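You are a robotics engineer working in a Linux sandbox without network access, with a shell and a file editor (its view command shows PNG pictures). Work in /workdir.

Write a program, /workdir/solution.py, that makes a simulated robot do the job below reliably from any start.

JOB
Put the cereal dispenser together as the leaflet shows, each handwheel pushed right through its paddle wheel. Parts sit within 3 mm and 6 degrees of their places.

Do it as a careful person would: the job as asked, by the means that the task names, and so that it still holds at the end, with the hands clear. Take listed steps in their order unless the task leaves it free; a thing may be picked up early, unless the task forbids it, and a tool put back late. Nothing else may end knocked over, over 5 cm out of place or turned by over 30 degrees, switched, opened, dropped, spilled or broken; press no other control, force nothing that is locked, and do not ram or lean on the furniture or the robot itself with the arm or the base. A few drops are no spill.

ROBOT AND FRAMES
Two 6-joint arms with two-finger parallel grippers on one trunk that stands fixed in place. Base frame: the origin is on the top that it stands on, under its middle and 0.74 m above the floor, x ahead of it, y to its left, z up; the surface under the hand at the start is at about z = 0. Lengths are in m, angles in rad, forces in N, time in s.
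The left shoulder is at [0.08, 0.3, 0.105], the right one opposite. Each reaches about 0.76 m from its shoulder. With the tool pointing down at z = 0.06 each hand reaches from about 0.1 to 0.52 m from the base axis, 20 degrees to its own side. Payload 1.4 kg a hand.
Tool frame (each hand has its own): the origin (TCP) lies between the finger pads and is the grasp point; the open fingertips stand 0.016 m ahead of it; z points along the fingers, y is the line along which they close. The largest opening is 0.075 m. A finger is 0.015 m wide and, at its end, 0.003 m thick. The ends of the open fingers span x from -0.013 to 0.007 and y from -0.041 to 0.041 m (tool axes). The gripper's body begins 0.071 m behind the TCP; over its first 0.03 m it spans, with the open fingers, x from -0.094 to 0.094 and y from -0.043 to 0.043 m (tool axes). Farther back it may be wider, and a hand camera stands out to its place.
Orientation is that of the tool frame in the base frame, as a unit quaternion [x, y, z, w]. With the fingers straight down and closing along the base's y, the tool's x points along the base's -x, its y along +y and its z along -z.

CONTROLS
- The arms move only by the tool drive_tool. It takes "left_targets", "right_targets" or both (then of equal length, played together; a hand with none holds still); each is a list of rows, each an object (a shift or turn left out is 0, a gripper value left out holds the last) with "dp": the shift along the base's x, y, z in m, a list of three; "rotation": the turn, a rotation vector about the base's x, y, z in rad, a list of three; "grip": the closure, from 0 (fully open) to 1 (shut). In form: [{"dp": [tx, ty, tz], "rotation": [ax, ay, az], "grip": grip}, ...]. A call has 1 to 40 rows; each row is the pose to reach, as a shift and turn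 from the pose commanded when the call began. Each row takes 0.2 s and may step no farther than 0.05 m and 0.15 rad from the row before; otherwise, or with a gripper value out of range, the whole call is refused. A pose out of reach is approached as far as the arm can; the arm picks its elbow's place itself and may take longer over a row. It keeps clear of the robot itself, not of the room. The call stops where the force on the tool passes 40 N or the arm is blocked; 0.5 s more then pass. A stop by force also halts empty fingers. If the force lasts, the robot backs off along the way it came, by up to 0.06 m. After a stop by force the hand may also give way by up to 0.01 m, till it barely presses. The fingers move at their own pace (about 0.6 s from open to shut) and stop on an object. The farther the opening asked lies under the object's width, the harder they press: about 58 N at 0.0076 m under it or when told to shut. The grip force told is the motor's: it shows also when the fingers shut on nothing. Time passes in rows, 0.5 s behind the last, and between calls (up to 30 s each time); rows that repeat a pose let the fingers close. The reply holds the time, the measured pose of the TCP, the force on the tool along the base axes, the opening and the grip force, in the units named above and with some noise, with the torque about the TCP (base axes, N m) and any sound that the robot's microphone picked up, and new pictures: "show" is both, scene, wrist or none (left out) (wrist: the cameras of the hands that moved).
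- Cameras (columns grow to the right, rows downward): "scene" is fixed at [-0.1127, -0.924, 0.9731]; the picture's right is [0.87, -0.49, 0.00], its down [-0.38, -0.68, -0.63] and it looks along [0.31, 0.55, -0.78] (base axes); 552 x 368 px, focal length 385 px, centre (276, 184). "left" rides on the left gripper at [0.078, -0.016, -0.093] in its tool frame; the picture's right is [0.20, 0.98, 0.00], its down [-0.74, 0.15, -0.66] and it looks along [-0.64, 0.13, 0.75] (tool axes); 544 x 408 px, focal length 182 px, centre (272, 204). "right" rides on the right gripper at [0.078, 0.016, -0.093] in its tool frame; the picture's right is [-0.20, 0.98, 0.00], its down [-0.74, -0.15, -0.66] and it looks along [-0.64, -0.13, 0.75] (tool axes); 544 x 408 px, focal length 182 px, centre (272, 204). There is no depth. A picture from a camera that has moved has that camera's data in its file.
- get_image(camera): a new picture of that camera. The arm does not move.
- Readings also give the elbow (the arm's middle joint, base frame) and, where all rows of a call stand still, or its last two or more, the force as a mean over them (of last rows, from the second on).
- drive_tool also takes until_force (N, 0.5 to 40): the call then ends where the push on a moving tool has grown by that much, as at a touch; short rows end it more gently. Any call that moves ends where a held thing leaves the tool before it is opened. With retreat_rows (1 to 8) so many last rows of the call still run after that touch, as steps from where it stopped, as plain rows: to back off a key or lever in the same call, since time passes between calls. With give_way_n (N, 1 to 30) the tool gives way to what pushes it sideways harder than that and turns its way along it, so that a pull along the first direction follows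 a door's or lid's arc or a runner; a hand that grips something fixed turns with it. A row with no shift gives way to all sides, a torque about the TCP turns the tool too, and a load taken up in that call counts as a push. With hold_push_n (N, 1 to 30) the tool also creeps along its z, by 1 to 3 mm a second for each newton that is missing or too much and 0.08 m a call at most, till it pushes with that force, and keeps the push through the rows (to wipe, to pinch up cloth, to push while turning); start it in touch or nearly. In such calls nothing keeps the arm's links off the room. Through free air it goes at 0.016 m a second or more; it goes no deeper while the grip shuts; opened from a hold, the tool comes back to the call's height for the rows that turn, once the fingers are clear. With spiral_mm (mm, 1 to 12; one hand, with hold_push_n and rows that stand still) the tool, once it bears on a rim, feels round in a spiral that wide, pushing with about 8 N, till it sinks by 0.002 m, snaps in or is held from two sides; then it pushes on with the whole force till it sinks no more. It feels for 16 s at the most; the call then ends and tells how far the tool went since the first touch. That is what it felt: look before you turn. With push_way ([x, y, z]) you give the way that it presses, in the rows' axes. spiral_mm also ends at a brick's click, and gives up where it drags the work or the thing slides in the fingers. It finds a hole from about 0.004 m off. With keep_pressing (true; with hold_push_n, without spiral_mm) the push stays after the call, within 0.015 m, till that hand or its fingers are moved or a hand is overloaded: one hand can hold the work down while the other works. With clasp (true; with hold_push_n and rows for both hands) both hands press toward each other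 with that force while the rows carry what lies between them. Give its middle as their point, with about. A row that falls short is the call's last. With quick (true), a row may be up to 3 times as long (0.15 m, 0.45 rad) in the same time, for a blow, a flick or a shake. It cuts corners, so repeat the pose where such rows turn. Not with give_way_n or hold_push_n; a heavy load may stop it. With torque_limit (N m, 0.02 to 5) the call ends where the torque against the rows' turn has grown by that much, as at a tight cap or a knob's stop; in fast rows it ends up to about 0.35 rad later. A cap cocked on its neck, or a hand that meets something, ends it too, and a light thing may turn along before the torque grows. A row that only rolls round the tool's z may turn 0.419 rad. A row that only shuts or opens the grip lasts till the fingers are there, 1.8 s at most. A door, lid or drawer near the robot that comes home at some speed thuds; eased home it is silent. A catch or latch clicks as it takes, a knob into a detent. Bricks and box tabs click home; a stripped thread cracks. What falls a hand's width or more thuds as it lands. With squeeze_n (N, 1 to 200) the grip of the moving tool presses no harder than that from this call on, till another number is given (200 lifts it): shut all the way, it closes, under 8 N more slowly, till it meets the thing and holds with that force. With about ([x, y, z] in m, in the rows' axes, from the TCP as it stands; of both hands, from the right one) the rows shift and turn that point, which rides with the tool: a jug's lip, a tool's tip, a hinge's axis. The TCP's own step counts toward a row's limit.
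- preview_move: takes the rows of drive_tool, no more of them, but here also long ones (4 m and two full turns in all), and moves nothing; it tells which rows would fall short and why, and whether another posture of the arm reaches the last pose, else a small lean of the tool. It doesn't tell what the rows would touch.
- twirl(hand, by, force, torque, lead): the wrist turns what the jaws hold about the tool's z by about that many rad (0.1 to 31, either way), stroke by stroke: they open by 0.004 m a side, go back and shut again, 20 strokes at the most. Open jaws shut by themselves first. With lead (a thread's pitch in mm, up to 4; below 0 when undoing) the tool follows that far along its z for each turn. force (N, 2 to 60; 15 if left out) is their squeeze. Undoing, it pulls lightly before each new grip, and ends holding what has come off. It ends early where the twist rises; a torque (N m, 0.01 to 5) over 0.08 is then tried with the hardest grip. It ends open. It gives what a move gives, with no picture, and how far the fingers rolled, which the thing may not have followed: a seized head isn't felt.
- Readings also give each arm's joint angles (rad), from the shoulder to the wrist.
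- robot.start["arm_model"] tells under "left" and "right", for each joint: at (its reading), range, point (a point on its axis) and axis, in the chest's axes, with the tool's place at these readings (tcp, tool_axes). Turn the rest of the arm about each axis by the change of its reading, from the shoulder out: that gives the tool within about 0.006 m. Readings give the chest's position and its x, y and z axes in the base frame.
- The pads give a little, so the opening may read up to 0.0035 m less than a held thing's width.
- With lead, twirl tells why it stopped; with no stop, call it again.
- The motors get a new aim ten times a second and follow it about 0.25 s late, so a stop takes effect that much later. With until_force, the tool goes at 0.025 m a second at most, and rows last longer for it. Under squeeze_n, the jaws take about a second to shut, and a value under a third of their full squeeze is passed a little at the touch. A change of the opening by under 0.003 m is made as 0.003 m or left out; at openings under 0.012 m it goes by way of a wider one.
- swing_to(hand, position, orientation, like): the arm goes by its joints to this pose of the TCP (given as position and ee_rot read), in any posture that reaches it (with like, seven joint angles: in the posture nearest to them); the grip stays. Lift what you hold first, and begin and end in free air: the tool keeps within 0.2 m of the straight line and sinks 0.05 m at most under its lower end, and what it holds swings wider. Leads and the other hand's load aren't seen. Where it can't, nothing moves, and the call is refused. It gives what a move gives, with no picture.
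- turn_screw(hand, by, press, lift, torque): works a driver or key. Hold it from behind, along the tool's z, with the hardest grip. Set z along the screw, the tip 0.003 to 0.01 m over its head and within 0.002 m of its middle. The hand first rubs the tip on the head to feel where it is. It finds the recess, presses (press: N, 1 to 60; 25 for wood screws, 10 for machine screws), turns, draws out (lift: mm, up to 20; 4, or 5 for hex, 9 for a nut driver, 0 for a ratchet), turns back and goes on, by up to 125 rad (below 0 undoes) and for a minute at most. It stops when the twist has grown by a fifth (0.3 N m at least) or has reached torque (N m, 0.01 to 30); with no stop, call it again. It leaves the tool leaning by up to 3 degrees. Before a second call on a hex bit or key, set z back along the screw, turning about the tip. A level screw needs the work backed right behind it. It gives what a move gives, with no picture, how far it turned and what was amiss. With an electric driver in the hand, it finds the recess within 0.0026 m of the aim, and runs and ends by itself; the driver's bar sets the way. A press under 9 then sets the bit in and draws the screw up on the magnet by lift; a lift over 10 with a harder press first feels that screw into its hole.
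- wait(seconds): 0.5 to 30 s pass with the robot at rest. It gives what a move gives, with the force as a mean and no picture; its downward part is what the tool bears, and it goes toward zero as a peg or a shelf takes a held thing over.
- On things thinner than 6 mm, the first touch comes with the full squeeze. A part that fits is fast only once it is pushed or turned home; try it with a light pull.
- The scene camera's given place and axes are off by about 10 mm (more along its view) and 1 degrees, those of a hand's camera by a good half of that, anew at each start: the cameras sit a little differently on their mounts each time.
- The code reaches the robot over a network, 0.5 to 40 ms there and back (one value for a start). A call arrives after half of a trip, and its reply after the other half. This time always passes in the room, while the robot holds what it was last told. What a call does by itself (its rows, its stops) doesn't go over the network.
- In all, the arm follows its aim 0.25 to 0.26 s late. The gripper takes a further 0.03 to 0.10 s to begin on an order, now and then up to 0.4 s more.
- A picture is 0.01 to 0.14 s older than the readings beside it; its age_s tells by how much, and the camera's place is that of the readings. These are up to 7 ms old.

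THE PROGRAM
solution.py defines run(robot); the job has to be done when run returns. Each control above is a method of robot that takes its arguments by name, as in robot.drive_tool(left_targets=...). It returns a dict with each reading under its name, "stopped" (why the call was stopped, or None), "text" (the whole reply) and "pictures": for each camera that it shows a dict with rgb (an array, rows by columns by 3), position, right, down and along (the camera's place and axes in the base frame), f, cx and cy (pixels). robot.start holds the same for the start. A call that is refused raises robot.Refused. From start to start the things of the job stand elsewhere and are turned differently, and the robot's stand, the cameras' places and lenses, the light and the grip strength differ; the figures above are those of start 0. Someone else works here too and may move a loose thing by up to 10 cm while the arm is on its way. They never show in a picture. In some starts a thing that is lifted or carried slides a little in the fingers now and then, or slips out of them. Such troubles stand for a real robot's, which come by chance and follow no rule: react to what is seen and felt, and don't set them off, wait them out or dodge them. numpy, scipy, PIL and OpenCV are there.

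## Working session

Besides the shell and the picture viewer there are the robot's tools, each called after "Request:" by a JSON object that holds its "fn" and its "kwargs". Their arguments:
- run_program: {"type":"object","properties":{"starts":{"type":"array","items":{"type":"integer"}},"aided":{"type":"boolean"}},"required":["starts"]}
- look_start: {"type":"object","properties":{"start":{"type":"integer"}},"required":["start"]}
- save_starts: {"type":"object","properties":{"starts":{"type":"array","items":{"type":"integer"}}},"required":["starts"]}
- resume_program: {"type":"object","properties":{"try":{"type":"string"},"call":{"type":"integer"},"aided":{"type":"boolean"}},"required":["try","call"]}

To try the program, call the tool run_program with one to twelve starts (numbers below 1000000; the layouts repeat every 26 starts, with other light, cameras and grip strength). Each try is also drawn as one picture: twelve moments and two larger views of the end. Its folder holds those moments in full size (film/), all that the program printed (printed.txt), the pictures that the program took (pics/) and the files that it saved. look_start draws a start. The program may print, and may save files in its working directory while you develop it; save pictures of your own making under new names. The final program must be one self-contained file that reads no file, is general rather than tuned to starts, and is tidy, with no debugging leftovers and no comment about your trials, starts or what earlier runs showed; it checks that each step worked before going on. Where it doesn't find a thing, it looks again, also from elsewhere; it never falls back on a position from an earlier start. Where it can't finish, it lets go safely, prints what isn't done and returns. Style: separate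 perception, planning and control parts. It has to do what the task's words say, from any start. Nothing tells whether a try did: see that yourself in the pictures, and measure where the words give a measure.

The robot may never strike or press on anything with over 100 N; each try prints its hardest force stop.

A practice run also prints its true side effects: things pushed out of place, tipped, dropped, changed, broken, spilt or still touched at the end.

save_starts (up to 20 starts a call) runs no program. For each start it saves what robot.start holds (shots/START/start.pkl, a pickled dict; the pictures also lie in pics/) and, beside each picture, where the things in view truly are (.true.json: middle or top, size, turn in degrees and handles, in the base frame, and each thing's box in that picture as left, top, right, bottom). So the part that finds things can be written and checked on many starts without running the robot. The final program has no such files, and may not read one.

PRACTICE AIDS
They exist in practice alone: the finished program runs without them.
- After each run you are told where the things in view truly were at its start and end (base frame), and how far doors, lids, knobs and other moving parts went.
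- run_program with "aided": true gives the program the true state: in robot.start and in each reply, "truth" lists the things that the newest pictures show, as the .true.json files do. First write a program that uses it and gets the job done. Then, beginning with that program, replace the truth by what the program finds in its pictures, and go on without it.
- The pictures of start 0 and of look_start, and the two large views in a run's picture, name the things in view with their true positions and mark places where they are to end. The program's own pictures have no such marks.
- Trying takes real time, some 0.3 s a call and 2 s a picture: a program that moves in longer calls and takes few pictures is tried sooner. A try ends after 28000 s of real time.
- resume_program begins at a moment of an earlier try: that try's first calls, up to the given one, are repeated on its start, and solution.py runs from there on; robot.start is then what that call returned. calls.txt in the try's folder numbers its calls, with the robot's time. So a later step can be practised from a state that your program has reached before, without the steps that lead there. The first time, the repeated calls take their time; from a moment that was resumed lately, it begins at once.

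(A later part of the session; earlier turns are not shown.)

```bash
cd /workdir; cat src/d_parts.py; cat tools/lg tools/relook.py tools/rel.py
```

```text
# ======================================================================================
# The parts: how they look, lie and may be held
# ======================================================================================

def turns(rotate, count):
    return turned(rotate(np.arange(count) * 2 * np.pi / count))


class Grasp:
    """The tool's pose in a part's axes, with the width gripped and the opening to come in with.

    A grasp that is only planned keeps the full margins; one that has been made needs just a share of them.
    """

    def __init__(self, pose, width, opening, cost=0.0, margins=1.0):
        self.pose, self.width, self.opening, self.cost, self.margins = pose, width, opening, cost, margins

    def release(self):
        return min(self.opening, self.width + 13 * MM)


def pinches(spot, depth, width, opening, leans, best_lean=0, cost=0.0):
    """Grasps that close along the spot's y, with the fingertips that far below it, at each lean."""
    tip = np.array([(6, 0, 16), (-3, 0, 16), (-11, 0, 11), (-29, 0, -11), (-65, 0, -51)])
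    found = []
    for lean in leans:
        rotation = rot_y(-lean * DEG) @ FINGERS_DOWN
        height = -depth - (tip @ rotation.T)[:, 2].min()
        back = -(rotation @ [-1, 0, 16 - min(depth / 2, 8)])[0]
        found.append(Grasp(spot @ at(back, 0, height, rotation), width * MM, opening * MM, cost + ((lean - best_lean) / 40) ** 2))
    return found


class Kind:
    """What alike parts share.

    Lies are the poses in which such a part rests on the table, the usual one first; marks are spots of a known colour.
    The fingers may come at it slanted sideways by one of the slants; it then tips up as they close.
    """

    def __init__(self, shape, symmetries, lies, grasps, marks=None, slants=(0,)):
        self.shape, self.symmetries, self.lies, self.grasps = shape, symmetries, lies, grasps
        self.slants, self.skin = np.array(slants) * DEG, shape.skin()
        corners = shape.triangles.reshape(-1, 3)
        self.middle = (corners.min(0) + corners.max(0)) / 2
        self.radius = norm(corners - self.middle).max()
        self.marks = marks or [(shape.colour, self.middle)]

    def nearest_lie(self, pose):
        lies = np.concatenate([lie @ self.symmetries for lie in self.lies])
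        return lies[np.argmax(lies[:, 2, :3] @ pose[2, :3])]

    def level(self, pose):
        """The resting pose nearest to a pose."""
        lie = self.nearest_lie(pose)
        turn = pose[:3, :3] @ lie[:3, :3].T
        flat = rot_z(np.arctan2(turn[1, 0] - turn[0, 1], turn[0, 0] + turn[1, 1]))
        return frame(np.r_[pose[:2, 3], lie[2, 3]], flat @ lie[:3, :3])

    def tipped(self, pose):
        return np.max((self.lies[0] @ self.symmetries)[:, 2, :3] @ pose[2, :3]) < 0.7

    def headings(self, lie, step):
        """The turns on the table that make a difference to a part that lies like this."""
        alike = np.sum((lie @ self.symmetries @ inverse(lie))[:, 2, 2] > 0.999)
        return np.arange(0, 2 * np.pi / alike - 1e-6, step)


ACROSS = turned(rot_z(np.pi / 2))
WINDOW_X, PIN_X, HOLE_Z, KNOB_RADIUS, KNOB_FACE = 60, 128, 51, 17, -42.3


def stand_kind():
    s = Shape("steel")
    s.block(139.7, 62.1, 3.7, 16, bevel=2.8)
    s.keep_clear(140, 62, 0, 20)
    for side in (-1, 1):
        s.block(8.6, 29, 16, 109.4, at(side * PIN_X), caps=(0, 1), unseen=(0,), bevel=0.8)
        s.loft([(circle(4.9, 12), 109.4), (circle(4.9, 12), 130)], at(side * PIN_X), caps=(0, 1), round_sides=True,
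               unseen=(0,), bevel=2)
        s.block(89.4, 1.35, 16, 19.8, at(0, side * 43), caps=(0, 1))
        s.block(1.35, 29.4, 16, 19.8, at(side * 103), caps=(0, 1))
        s.block(27.9, 6.3, 5.1, 16.15, at(side * WINDOW_X, -56), colour="green" if side > 0 else "orange")
        s.keep_clear(8.5, 28.5, 18, 110, side * PIN_X)
        s.keep_clear(5, 5, 110, 130, side * PIN_X)
    grasps = [g for side in (-1, 1) for turn in turns(rot_z, 2)
              for g in pinches(at(side * PIN_X, 0, 109.5) @ ACROSS @ turn, 35, 17.2, 45, range(-30, 51, 10))]
    marks = [("orange", np.array([-WINDOW_X, -56, 16]) * MM), ("green", np.array([WINDOW_X, -56, 16]) * MM)]
    return Kind(s, turns(rot_z, 1), [at()], grasps, marks)


def tray_kind():
    s = Shape("black")
    outer, inner = square(100, 39.9, 7.1), square(97.6, 37.5, 4.7)
    s.loft([(outer, 0), (outer, 20), (inner, 20), (inner, 2.5)], round_sides=True, soft=(0, 1, 2), unseen=(3,), bevel=(7.5, 1.1, 1.1, 0))
    s.keep_clear(100, 40, 0, 2.5)
    s.keep_walls_clear(100, 40, 2.5, 20)
    grasps = [g for turn in turns(rot_z, 2) for x in (0, -15, 15, -45, 45)
              for g in pinches(at(x, 38.8, 20) @ turn, 10.5, 2.5, 30, range(-40, 41, 10), 0, (x / 30) ** 2)]
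    grasps += [g for turn in turns(rot_z, 2)
               for g in pinches(at(98.5, 0, 20) @ ACROSS @ turn, 10.5, 2.5, 30, range(-30, 41, 10), 0, 1.5)]
    return Kind(s, turns(rot_z, 2), [at()], grasps, slants=(0, -8, 8, -16, 16))


def bridge_kind():
    s = Shape("black")
    edge = [(-140, -22), (-96, -22), (-96, -36), (-24, -36), (-24, -18), (24, -18), (24, -36), (96, -36), (96, -22), (140, -22)]
    outline = np.array(edge + [(-x, -y) for x, y in edge])
    s.loft([(outline, -5.8), (outline, 5.8)], solid=False)
    for facing in (-1, 1):
        s.plate(24, 18, 6 * facing, facing=facing)
        for side in (-1, 1):
            s.plate(22, 22, 6 * facing, at(side * 118), facing)
            s.mark(circle(5.5, 12), at(side * PIN_X, 0, 6 * facing, rot_x((1 - facing) * np.pi / 2)))
            for bar in (-1, 1):
                s.plate(36, 6.9, 6 * facing, at(side * WINDOW_X, bar * 29.1), facing)
                s.plate(6.9, 22.2, 6 * facing, at(side * WINDOW_X + bar * 29.1), facing)
    for side in (-1, 1):
        s.loft([(square(22.2, 22.2), 5.8), (square(22.2, 22.2), -5.8)], at(side * WINDOW_X), caps=(1, -1), solid=False)
        s.keep_clear(36, 36, -6, 6, side * WINDOW_X)
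        s.keep_clear(22, 22, -6, 6, side * 118)
    s.keep_clear(24, 18, -6, 6)
    symmetries = np.concatenate([turns(rot_z, 2), turns(rot_z, 2) @ turned(rot_x(np.pi))])
    return Kind(s, symmetries, [at(z=6)], pinches(at(z=6), 10.5, 36, 58, range(-30, 31, 10), -10),
                slants=(0, -6, 6, -12, 12))


def chute_kind():
    s = Shape("white")
    outer, inner, spout, bore = square(29, 29, 3.7), square(25.9, 25.9, 0.5), square(20.4, 20.4, 1), square(17.5, 17.5, 0.5)
    s.loft([(spout, 0), (spout, 16), (outer, 16), (outer, 66), (inner, 66), (inner, 26), (bore, 16), (bore, 0)],
           caps=(0, 0), round_sides=True, unseen=(1, 5, 6))
    for side in (-1, 1):
        s.mark(circle(4.5, 12), at(0, side * 29, HOLE_Z, rot_x(-side * np.pi / 2)))
    s.keep_walls_clear(29, 29, 16, 66)
    s.keep_clear(21, 21, 0, 16)
    grasps = [g for turn in turns(rot_z, 4)[:2] for g in pinches(at(z=66) @ turn, 22, 58, 75, [*range(-60, 61, 10), 90], 5)]
    grasps += [g for turn in turns(rot_z, 4)[:2] for flip in turns(rot_z, 2)
               for g in pinches(turn @ at(0, 27.5, 66) @ flip, 14, 3.1, 28, range(-20, 21, 10), 0, 2.0)]
    on_side = at(0, 33, 29, rot_x(90 * DEG))
    return Kind(s, turns(rot_z, 2), [at(), on_side, on_side @ ACROSS], grasps)


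def paddle_kind():
    s = Shape("red")
    s.loft([(circle(7.3, 12), -25.3), (circle(7.3, 12), 25.3)], ALONG_Y, round_sides=True)
    for turn in turns(rot_z, 6):
        s.block(6.75, 1.1, -19.25, 19.25, ALONG_Y @ turn @ at(14.05))
    for side in (-1, 1):
        s.mark(circle(4.4, 12), at(0, side * 25.3, 0, rot_x(-side * np.pi / 2)))
    s.keep_clear(12, 25, -19, 19)
    s.keep_clear(21, 19, -3, 3)
    symmetries = np.concatenate([turns(rot_y, 6), turns(rot_y, 6) @ turned(rot_z(np.pi))])
    return Kind(s, symmetries, [at(z=18.7), at(0, 0, 26, rot_x(63 * DEG))],
                pinches(at(z=18.5) @ ACROSS, 11, 22.7, 40, range(-40, 51, 10), 0))


def handwheel_kind(colour):
    s = Shape(colour)
    s.loft([(circle(KNOB_RADIUS), KNOB_FACE), (circle(KNOB_RADIUS), -21.4)], ALONG_Y, round_sides=True, bevel=2.6)
    s.loft([(circle(7, 12), -21.4), (circle(7, 12), -18.7)], ALONG_Y, caps=(0, 1), round_sides=True, unseen=(0,))
    s.loft([(circle(4.07, 12), -18.7), (circle(4.07, 12), 39), (circle(2.7, 12), 42.5)], ALONG_Y, caps=(0, 1),
           round_sides=True, soft=(1, 2), colour="steel")
    s.keep_clear(15, 11, -15, 15, 0, -32)
    s.keep_clear(4, 32, -4, 4, 0, 10.5)
    grasps = [g for turn in turns(rot_z, 2)
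              for g in pinches(at(0, -34, 5) @ ACROSS @ turn, 11, 34.4, 56, range(-30, 51, 10), 0)]
    lies = [at(z=KNOB_RADIUS), at(0, 0, -KNOB_FACE, rot_x(90 * DEG))]
    return Kind(s, turns(rot_y, 24), lies, grasps, [(colour, np.array([0, -32, 0]) * MM)])


def hopper_kind():
    s = Shape("haze", clear=True)
    s.loft([(square(half, half), z) for half, z in ((25.5, 0), (25.5, 11.8), (47.5, 39.5), (47.5, 130), (44.6, 130))], caps=(0, 0))
    s.keep_walls_clear(47.5, 47.5, 30, 130)
    s.keep_clear(28, 28, 0, 30)
    grasps = [g for turn in turns(rot_z, 2) for g in pinches(at(0, 46, 130) @ turn, 24, 2, 30, range(-50, 51, 10), 20)]
    grasps += pinches(at(25, 0, 5, rot_y(90 * DEG)) @ at(rotation=rot_z(np.pi)), 34, 51, 72, (0,), cost=3.0)
    return Kind(s, turns(rot_z, 4), [at(), at(0, 65, 47.5, rot_x(90 * DEG))], grasps)


def lid_kind(colour):
    s = Shape(colour)
    plug = square(43.7, 43.7, 3.4)
    s.loft([(plug, 0), (plug, 8.4)], round_sides=True, unseen=(1,), bevel=(1.8, 0))
    s.block(48.3, 48.3, 8.4, 11.1, bevel=0.3)
    s.loft([(circle(9.2), 11.1), (circle(9.5), 23.5), (circle(11.8), 28.2), (circle(11.8), 32)], caps=(0, 1), round_sides=True,
           soft=(1, 2), bevel=(0, 0, 0, 0.8))
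    s.keep_clear(48.5, 48.5, 0, 10)
    s.keep_clear(9, 9, 10, 32)
    grasps = [g for turn in turns(rot_z, 24)[:6] for g in pinches(at(z=32) @ turn, 17, 22, 48, range(-50, 51, 10), 20)]
    return Kind(s, turns(rot_z, 4), [at()], grasps, [(colour, np.array([0, 0, 11]) * MM)])


def finger_shape(hand, opening):
    """The fingers as their camera sees them; the carriage and the body only hide."""
    s, half = Shape("finger"), opening / MM / 2
    for side in (-1, 1):
        root = -67 if side == -SIDES[hand] else -61.5
        rings = [(np.array([(6, 0.3), (6, thick), (6 - wide, thick), (6 - wide, hollow)]) + [0, half], z)
                 for z, wide, thick, hollow in ((root, 85, 23.3, 3.2), (-50.5, 71, 23.8, 3.2), (-10.6, 35.4, 7.3, 0.8),
                                                (11, 16.7, 3.3, 0), (16, 8.9, 2.4, -0.2))]
        s.loft([((ring * [1, side])[::side], z) for ring, z in rings], round_sides=True, soft=(4,), unseen=(0, 1, 2, 3))
    count = len(s.edges)
    s.block(8, 20, -80, -60.5, at(-2, -SIDES[hand] * (half - 17)))
    s.block(20, 14, -80, -60, at(-70, SIDES[hand] * (half + 10)))
    s.block(47, 49, -100, -70, at(-44))
    s.edges, s.outline_only = s.edges[:count], s.outline_only[:count]
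    return s
#!/bin/bash
# lg [run] [from] : compact log
d=$(ls -d /workdir/runs/${1:-}* | head -1); [ -z "$1" ] && d=$(ls -d /workdir/runs/* | tail -1)
echo $d; awk -v a=${2:-0} -v b=${3:-99999} '$1>=a && $1<=b' $d/log.txt | grep -v -E "${X:-glide err|CHECKPOINT|plan 0}" | sed 's/np.float64//g;s/  */ /g' | cut -c1-${W:-150} | head -${N:-70}
"""relook.py run n[,n..] [scale] [box] : redo looks offline and draw them"""
exec(open('/workdir/tools/dev.py').read())
def load(run,n):
    f=glob.glob(f'/workdir/runs/{run}/look_{n}_*.pkl')[-1] if str(n).isdigit() else f'/workdir/runs/{run}/look_{n}.pkl'
    r=loads(open(f,'rb').read())
    if r[2]['rgb'].ndim<3: r[2]['rgb']=cv2.imdecode(r[2]['rgb'],1)
    return r
def redo(run,n):
    W,cam,pic,watched,T=load(run,n); tried={}; fol=Sight.follow
    def fol2(s,part,w):
        f=fol(s,part,w); tried[part]=f; return f
    Sight.follow=fol2; s=Eyes(None,W).study(cam,pic,watched); Sight.follow=fol
    tried.update(s.fits); return W,s,tried,watched,T
if __name__=='__main__':
    run=min(glob.glob('/workdir/runs/%s*'%sys.argv[1]),key=len).split('/')[-1]; ims=[]
    sc=float(sys.argv[3]) if len(sys.argv)>3 else 1
    box=None if len(sys.argv)<5 else 'fit' if sys.argv[4]=='fit' else [int(v) for v in sys.argv[4].split(',')]
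    for n in sys.argv[2].split(','):
        W,s,tried,watched,T=redo(run,n)
        print(n,' '.join('%s%s %.2f/%d'%('' if p in s.fits else '!',short(p),f.support,f.size) for p,f in tried.items() if f.size))
        fs=[f for p,f in tried.items() if box!='fit' or p is watched[0]]
        ims.append(draw(s.view,fs if not os.environ.get('RAW') or box=='fit' else [],sc,box,text=n))
    sheet(ims,int(os.environ.get('COLS',min(len(ims),3 if sc!=1 else 2))))
"""rel.py run a b : true places of the dispenser's parts in the stand's frame at each look"""
import sys,pickle,glob,re,numpy as np
d=sorted(glob.glob('/workdir/runs/%s*'%sys.argv[1]))[0]; a,b=map(int,sys.argv[2:4]); names=sys.argv[4].split(',')
class U(pickle.Unpickler):
    def persistent_load(s,p): return None
    def find_class(s,m,n):
        if m.startswith(('numpy','builtins','copyreg','collections')): return super().find_class(m,n)
        return type(n,(),{})
st=None
for f in sorted(glob.glob(d+'/look_*.pkl'),key=lambda f:int(f.split('_')[-2])):
    n=int(f.split('_')[-2])
    if n>b or n<a-40: continue
    T=U(open(f,'rb')).load()[-1] or []
    st=([t for t in T if 'stand' in t['name']]+[st])[0]
    if n<a: continue
    y=np.radians(st['yaw']); R=np.array([[np.cos(y),np.sin(y),0],[-np.sin(y),np.cos(y),0],[0,0,1]])
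    out=[]
    for t in T:
        p=R@(np.array(t['centre'])-[*st['centre'][:2],0])*1000
        if any(k in t['name'] for k in names) and abs(p[0])<120 and abs(p[1])<60 and p[2]>100: out.append('%s %s y%d t%d'%(t['name'][:8],p.round().astype(int),(t['yaw']-st['yaw']+45)%90-45,t['tilt']))
    print(n,st['centre'][:2],' | '.join(out))
```

```bash
cd /workdir; X="CHECKPOINT" W=170 N=80 tools/lg 058_start305 319 372; python3 tools/rel.py 058_start305 330 372 chute,green,paddle
```

```text
/workdir/runs/058_start305
319 631 look right grha 0.70/89
319 631 DONE green handwheel T [246.7 -73.4 17. ] yaw -66 tilt 90 z [-0.002, 0.037] bel [ 1. 2. -0.] st [0.301, -0.161]
319 631 MOVE green handwheel right 1.6 seat [-21. -29. 147. 47. 104. 45.] [ -4. -28. 120. 64. 61. 9.] plan 0s
321 634 look right grha 0.68/96
323 637 look right grha 0.71/72
324 641 glide err [-0.4 -1. 1.5] [-0.3 -0. -0.2] F [0.2, 0.8, -0.3]
325 644 glide err [ 0.5 -0.2 0. ] [-0.1 0.1 -0. ] F [-0.2, -0.2, -0.9]
326 645 grip 0 -> 32.6
327 647 glide err [-0.2 0.4 -2.5] [-0.1 0.3 0.1] F [-0.5, -0.4, -0.3]
328 647 look right grha 0.66/49
330 649 look scene !pawh 0.45/10
331 649 look right st 0.46/147 grha 0.60/49
333 654 look right st 0.52/414 !pawh 0.31/36 grha 0.44/51
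335 660 glide err [-0.6 -0.4 -0.7] [-0.1 -0. -0.1] F [-0.5, 0.4, -0.3]
335 660 misfit@64 0.9 0.6 [ 0.5 -0.6 -0.6 0.1 -0.1 -0.1]
336 660 look right !pawh 0.22/28 grha 0.40/51
336 660 misfit@64 1.0 1.0 [ 0.9 -1.1 -0. 0.4 -0.1 -0.2]
337 664 glide err [-5. -0.5 -1.7] [ 0. 1.3 -0. ] F [-1.3, 1.1, -1.8]
337 664 misfit@54 3.6 5.3 [ 0.6 -5.2 -2.6 -1.3 0. -0. ]
338 667 circle 11 F [-1.5, -0.9, -1.1]
338 667 misfit@54 3.3 5.8 [-2.2 -5.7 -1.3 -1.2 0.6 0.4]
339 671 circle 16 F [-2.1, 0.6, -1.3]
339 671 misfit@54 2.9 4.4 [-1.4 -4.3 -1.6 -1.2 0.3 -0. ]
340 677 circle 23 F [-1.0, 2.8, -0.4]
341 677 look right !pawh 0.18/29 grha 0.41/47
341 677 misfit@54 1.4 2.3 [-1.1 -2.3 -0.4 -0.5 0.5 0.2]
342 685 glide err [-54.9 6.9 -3.2] [ 1.8 13.2 1. ] F [-12.3, -1.3, 2.2]
342 685 misfit@0 22.4 57.9 [ -6.2 -55.7 -11.8 -13.2 1.4 1. ]
343 688 circle 11 F [-10.3, 0.0, 1.3]
343 688 misfit@0 24.7 58.3 [ -6.2 -55.9 -13.4 -14.3 1.5 0.8]
344 693 circle 16 F [-10.4, 0.5, 3.3]
344 693 misfit@0 26.1 58.3 [ -7.1 -55.8 -14.1 -15.1 1.6 0.9]
345 698 circle 23 F [-11.9, 2.5, 0.9]
346 698 look right !orha 0.10/49 !ch 0.21/138 !pawh 0.18/44 grha 0.55/45
346 698 misfit@0 27.2 57.2 [ -7.6 -54.7 -15.2 -14.9 1.8 0.7]
346 698 misfit@0 27.2 57.2 [ -7.6 -54.7 -15.2 -14.9 1.8 0.7]
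347 701 glide err [1. 0.1 1.1] [-0.1 0.5 0.1] F [1.4, -0.7, 0.1]
348 705 glide err [0.8 1. 0.9] [0.5 0.1 0.1] F [0.7, -1.2, -0.3]
348 705 misfit@64 1.6 -0.7 [-1.2 0.7 0.9 -0.1 0.5 0.1]
349 707 glide err [ 0.6 -0.4 0.4] [ 0. 0.2 -0.1] F [1.9, 2.4, 0.6]
349 707 misfit@64 0.5 -0.5 [ 0.4 0.6 0.3 -0.2 0. -0.1]
350 707 look right !pawh 0.21/28 grha 0.47/49
350 707 misfit@64 2.3 -2.7 [ 0.6 2.6 1.6 0.7 0.1 -0.4]
351 710 glide err [ 0.4 -0.2 0.2] [-0.1 -0.2 -0.1] F [-1.6, 0.4, -1.6]
351 710 misfit@64 0.6 -0.4 [ 0.3 0.4 0.4 0.2 -0.1 -0.1]
352 710 look right !pawh 0.19/28 grha 0.46/49
352 710 misfit@64 1.4 -0.6 [ 0.6 0.5 0.6 0.5 -0.1 -0.4]
353 713 glide err [-2.2 -0.4 -0.9] [-0. 0.3 0.1] F [-0.6, -1.5, -1.3]
353 713 misfit@54 3.7 2.2 [ 0.7 -2.2 -3.5 -0.3 -0. 0.1]
354 713 look right !pawh 0.23/30 grha 0.47/45
354 713 misfit@54 4.0 2.1 [ 1.1 -2.1 -3.6 -0.2 -0. -0.2]
355 721 glide err [-2.2 -0. -1.8] [0.2 0.6 0.3] F [-0.5, 1.6, -1.0]
355 721 misfit@0 2.7 -0.1 [-0.2 0.2 -2.2 -0.6 0.2 0.3]
356 721 look right !ch 0.03/92 !pawh 0.17/48 grha 0.51/37
356 721 misfit@0 2.0 -0.0 [-0.2 0.1 -1.7 -0.4 0.2 0.4]
356 721 misfit@0 2.0 -0.0 [-0.2 0.1 -1.7 -0.4 0.2 0.4]
358 723 grip 47 -> 47.6
358 723 misfit@0 0.0 0.0 [0. 0. 0. 0. 0. 0.]
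359 727 glide err [3.3 0.1 0.6] [ 0.1 -0.2 0.2] F [2.3, 0.3, 1.2]
360 728 grip 9 -> 9.2
361 731 glide err [-4. 0.6 -2.5] [0.2 0.7 0.2] F [-0.9, 0.2, -0.9]
362 733 glide err [1.4 0.7 0.8] [ 0.1 -0.6 0. ] F [0.4, -0.7, -0.1]
363 734 grip 47 -> 47.2
364 736 glide err [-0.2 0.4 -2.3] [ 0.1 -0.3 0.2] F [-1.3, -0.4, -1.4]
365 736 look right !ch 0.05/109 !pawh 0.27/41 !grha 0.02/42
365 736 verify grha False 0.00
367 739 look right !ch 0.04/176 !pawh 0.01/89 !pawh 0.23/91 !grha 0.01/63
369 742 look right !ch 0.09/136 !pawh 0.02/97 !pawh 0.25/127 !grha 0.02/41
371 744 look right !ch 0.04/278 !pawh 0.02/282 !grha 0.18/93
371 744 TROUBLE the green handwheel is not in its place T [ 98.9 -139.6 43. ] yaw 60 tilt 180 z [0.0, 0.085] bel [-39. 129. 115.] st [0.301, -0.161]
372 744 look scene !ch 0.02/13 !pawh 0.00/0 !pawh 0.00/0
330 [0.301, -0.161] dispense [-59   2 139] y0 t0 | paddle w [-59   2 157] y0 t90 | dispense [ 60   0 139] y-1 t0 | paddle w [ 60   0 157] y-1 t90
331 [0.301, -0.161] dispense [-59   2 139] y0 t0 | paddle w [-59   2 157] y0 t90 | dispense [ 60   0 139] y-1 t0 | paddle w [ 60   0 157] y-1 t90
333 [0.301, -0.161] dispense [-59   2 139] y0 t0 | paddle w [-59   2 157] y0 t90 | dispense [ 60   0 139] y-1 t0 | paddle w [ 60   0 157] y-1 t90
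336 [0.301, -0.161] dispense [-59   2 139] y0 t0 | paddle w [-59   2 157] y0 t90 | dispense [ 60   0 139] y-1 t0 | paddle w [ 60   0 157] y-1 t90
341 [0.301, -0.161] dispense [-59   2 139] y0 t0 | paddle w [-59   2 157] y0 t90 | dispense [ 60   4 143] y0 t8 | paddle w [ 60   7 161] y-3 t82
346 [0.303, -0.161] dispense [-59   4 140] y0 t2 | paddle w [-59   5 158] y-1 t88 | dispense [ 59   7 145] y0 t12 | paddle w [ 60  12 163] y-3 t78
350 [0.301, -0.161] dispense [-59   1 139] y0 t0 | paddle w [-59   1 157] y0 t90 | dispense [ 59   6 145] y0 t12 | paddle w [ 60  10 162] y-3 t78
352 [0.301, -0.161] dispense [-59   1 139] y0 t0 | paddle w [-59   1 157] y0 t90 | dispense [ 59   6 145] y0 t12 | paddle w [ 60  10 162] y-3 t78
354 [0.301, -0.161] dispense [-59   1 139] y0 t0 | paddle w [-59   1 157] y0 t90 | dispense [ 59   6 145] y0 t12 | paddle w [ 60  10 162] y-3 t78
356 [0.301, -0.161] dispense [-59   1 139] y0 t0 | paddle w [-59   1 157] y0 t90 | green ha [ 62 -12 161] y-2 t100
365 [0.301, -0.161] dispense [-59   1 139] y0 t0 | paddle w [-59   1 157] y0 t90
367 [0.301, -0.161] dispense [-59   1 139] y0 t0 | paddle w [-59   1 157] y0 t90
369 [0.301, -0.161] dispense [-59   1 139] y0 t0 | paddle w [-59   1 157] y0 t90
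371 [0.301, -0.161] dispense [-59   1 139] y0 t0 | paddle w [-59   1 157] y0 t90
372 [0.301, -0.161] dispense [-59   1 139] y0 t0 | paddle w [-59   1 157] y0 t90
```

```bash
cd /workdir; X="CHECKPOINT" W=170 N=50 tools/lg 058_start309 85 122
```

```text
/workdir/runs/058_start309
 85 152 look right st 0.53/783
 85 152 DONE stand T [-0. 0. 65.] yaw 0 tilt 0 z [0.0, 0.13] bel [ 0. -0. 2.] st [0.286, -0.182]
 85 152 MOVE tray right 1.0 seat [-47. 45. 62. 66. 81. -58.] [ 32. -8. 130. 53. 81. -64.] plan 4s
 87 162 look right tr 0.66/206
 89 166 look right tr 0.59/343
 90 172 glide err [ 0.1 0.3 -2.3] [ 0.2 0.2 -0. ] F [0.7, -1.2, 0.3]
 91 176 glide err [0.3 0.7 2.3] [-0.1 -0.2 0.1] F [-2.0, 2.4, -2.2]
 92 177 grip 0 -> 2.2
 93 181 glide err [-1.5 1.3 -2. ] [ 0.7 0.2 -0.1] F [-2.9, 3.9, -3.0]
 94 181 look right tr 0.78/227
 96 187 look scene 
 97 187 look right st 0.58/472 tr 0.72/227
 99 190 look right st 0.51/241 tr 0.78/227
101 196 glide err [-1.2 -1.8 0.7] [-0.2 0.2 -0.1] F [1.9, 0.5, -1.3]
101 196 misfit@9 2.5 0.8 [ 1.8 -1.5 0.6 -0.2 -0.2 -0.1]
102 199 glide err [-0.1 -0. -0.4] [ 0.1 0.2 -0. ] F [0.5, 1.0, -1.1]
102 199 misfit@9 0.2 -0.3 [-0.1 -0.2 -0.5 -0.2 0.2 -0. ]
103 199 look right tr 0.73/228
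103 199 misfit@9 1.5 -0.7 [-1.2 -0.2 -1. -0. 0.2 0.2]
104 202 glide err [-1.3 0.6 -0.8] [-0. 0.3 0.3] F [1.4, 0.7, -1.3]
104 202 misfit@10 2.3 -0.9 [-1. -1.4 -1. -0.3 0. 0.3]
105 204 glide err [-0.3 0. -0. ] [0.2 0.2 0.1] F [-0.1, 0.1, -2.5]
105 204 misfit@10 0.6 0.1 [-0.2 -0.4 -0.1 -0.2 0.2 0.1]
106 204 look right tr 0.70/229
106 204 misfit@10 0.8 0.3 [-0.5 -0.4 0.1 -0. 0.2 0.1]
107 207 glide err [0.1 0.3 0. ] [-0. -0.5 -0.2] F [-2.2, -1.0, -1.9]
108 209 glide err [1.4 0.8 2.2] [ 0.2 -0.6 -0.3] F [1.2, 1.9, -0.2]
109 212 glide err [-4.1 -3.3 1.8] [-0.8 1.2 -0.1] F [0.9, -0.7, 1.6]
110 214 glide err [-3.8 -2.7 1.2] [-0.6 0.4 -0.3] F [-2.4, -0.4, -0.8]
111 217 glide err [-3. 0.5 6.6] [0.6 0.8 0.1] F [0.1, -2.6, 5.3]
112 217 look right tr 0.58/280
112 217 misfit@0 1.8 4.4 [-1.2 1.1 3.5 2.4 -0.1 -0.1]
114 219 grip 16 -> 15.2
115 221 glide err [ 1.4 0.6 -0.3] [ 0.4 -0.4 -0. ] F [-1.2, 0.0, -1.4]
116 221 look right tr 0.63/234
116 221 misfit@0 1.7 3.1 [-1.1 0.7 1.8 3.2 -0.2 -0.3]
116 221 verify tr True 1.88
116 221 misfit@0 1.7 3.1 [-1.1 0.7 1.8 3.2 -0.2 -0.3]
118 224 look right tr 0.72/136
118 224 misfit@0 1.7 3.6 [-1. 0.8 2.3 2.9 -0.3 -0.3]
120 228 look right tr 0.66/145
120 228 misfit@0 1.1 0.3 [-0. 0.6 -0.2 -0. 0.5 -0.3]
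120 228 misfit@0 1.1 0.3 [-0. 0.6 -0.2 -0. 0.5 -0.3]
120 228 DONE tray [-0. 0.6 -0.2 -0. 0.5 -0.3] T [-1. 0.1 29. ] yaw 180 tilt 4 z [0.016, 0.041] bel [ 1. 0. -3.] st [0.286, -0.182]
120 228 MOVE bridge left 8.4 [0.1 0.1] [ 4. 14. 116. 59. 90. -6.] [ 62. 1. 130. 53. 82. 51.] plan 0s
```

```bash
cd /workdir; export OMP_NUM_THREADS=1 OPENBLAS_NUM_THREADS=1; COLS=2 python3 tools/relook.py 058_start305 333,336,341,350 1.3
```

```text
333 br 0.64/96 tr 0.70/86 ch 0.41/61 ch 0.42/85 orha 0.62/39 grli 0.62/148 orli 0.54/91 pawh 0.47/30 !pawh 0.31/36 ho 0.49/100 grha 0.44/51 st 0.52/414
336 br 0.62/98 tr 0.67/93 ch 0.43/57 ch 0.38/91 orha 0.74/44 grli 0.62/166 orli 0.61/89 pawh 0.49/22 !pawh 0.22/28 st 0.50/454 ho 0.52/108 grha 0.40/51
341 br 0.61/104 tr 0.69/96 !ch 0.19/61 ch 0.39/94 orha 0.71/46 grli 0.62/173 orli 0.60/82 !pawh 0.03/33 !pawh 0.18/29 st 0.50/465 ho 0.54/106 grha 0.41/47
350 br 0.62/100 tr 0.69/93 !ch 0.20/58 ch 0.39/94 orha 0.66/45 grli 0.61/170 orli 0.58/85 !pawh 0.01/31 !pawh 0.21/28 st 0.51/458 ho 0.55/110 grha 0.47/49
```

View /workdir/view/a.png

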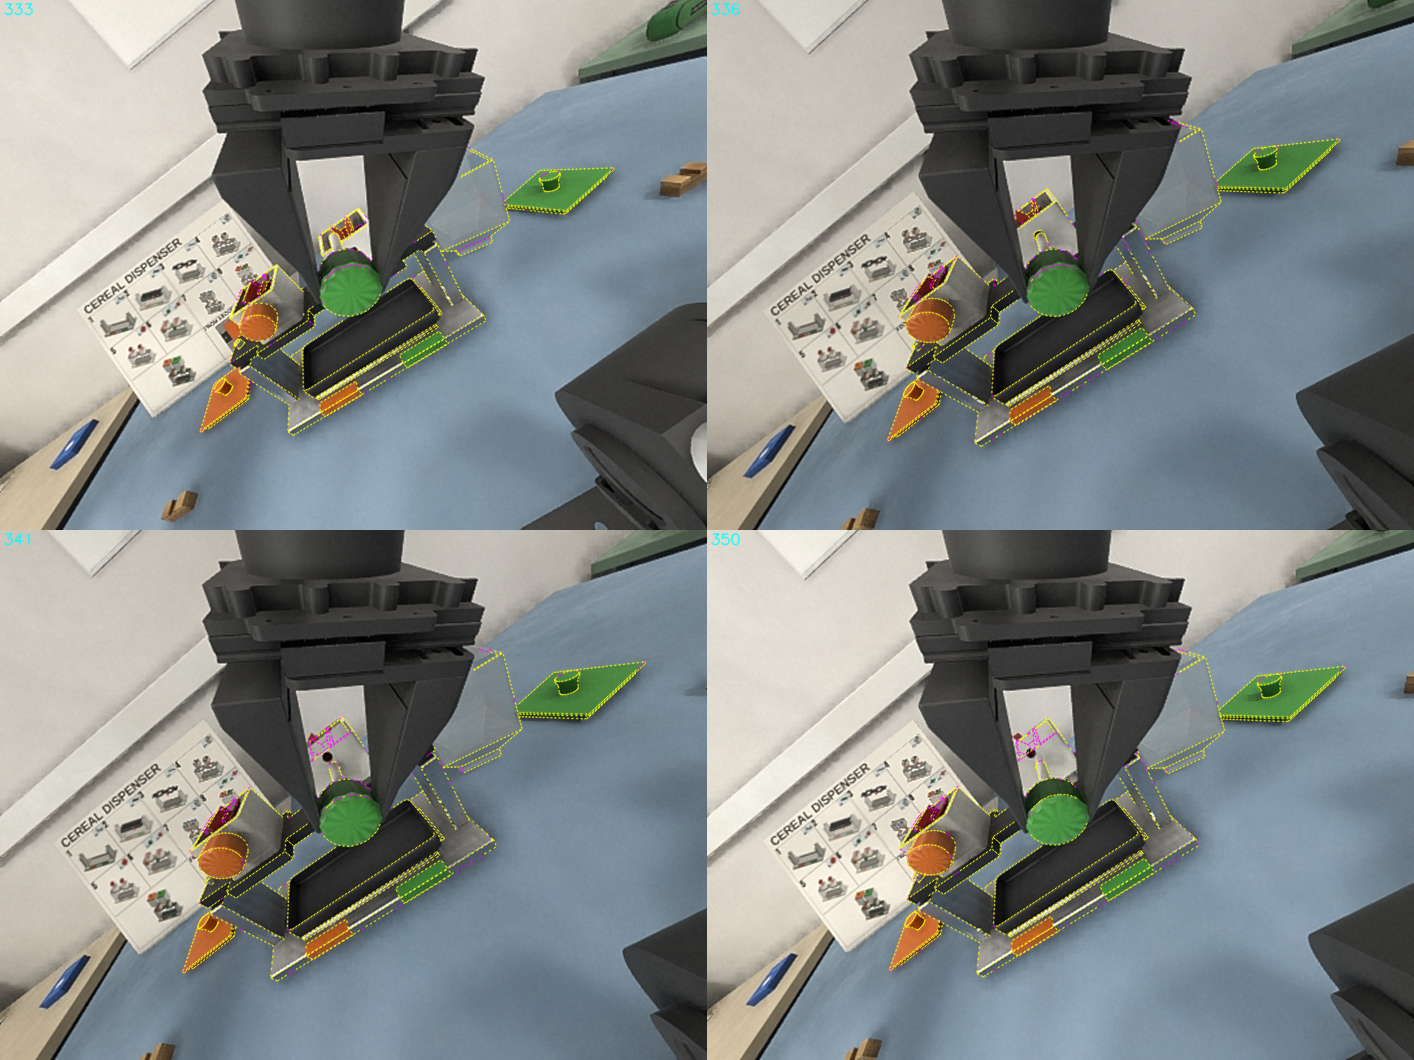

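```bash
cd /workdir; export OMP_NUM_THREADS=1 OPENBLAS_NUM_THREADS=1; RAW=1 COLS=3 python3 tools/relook.py 058_start305 328,336,341 5 220,140,310,260 >/dev/null; cp view/a.png view/b.png;  COLS=3 python3 tools/relook.py 058_start305 328,336,341 5 220,140,310,260 > /dev/null; python3 -c "
import cv2,numpy as np
a=cv2.imread('view/a.png');b=cv2.imread('view/b.png');cv2.imwrite('view/a.png',np.vstack([b,a]))"
```

```text
(no output)
```

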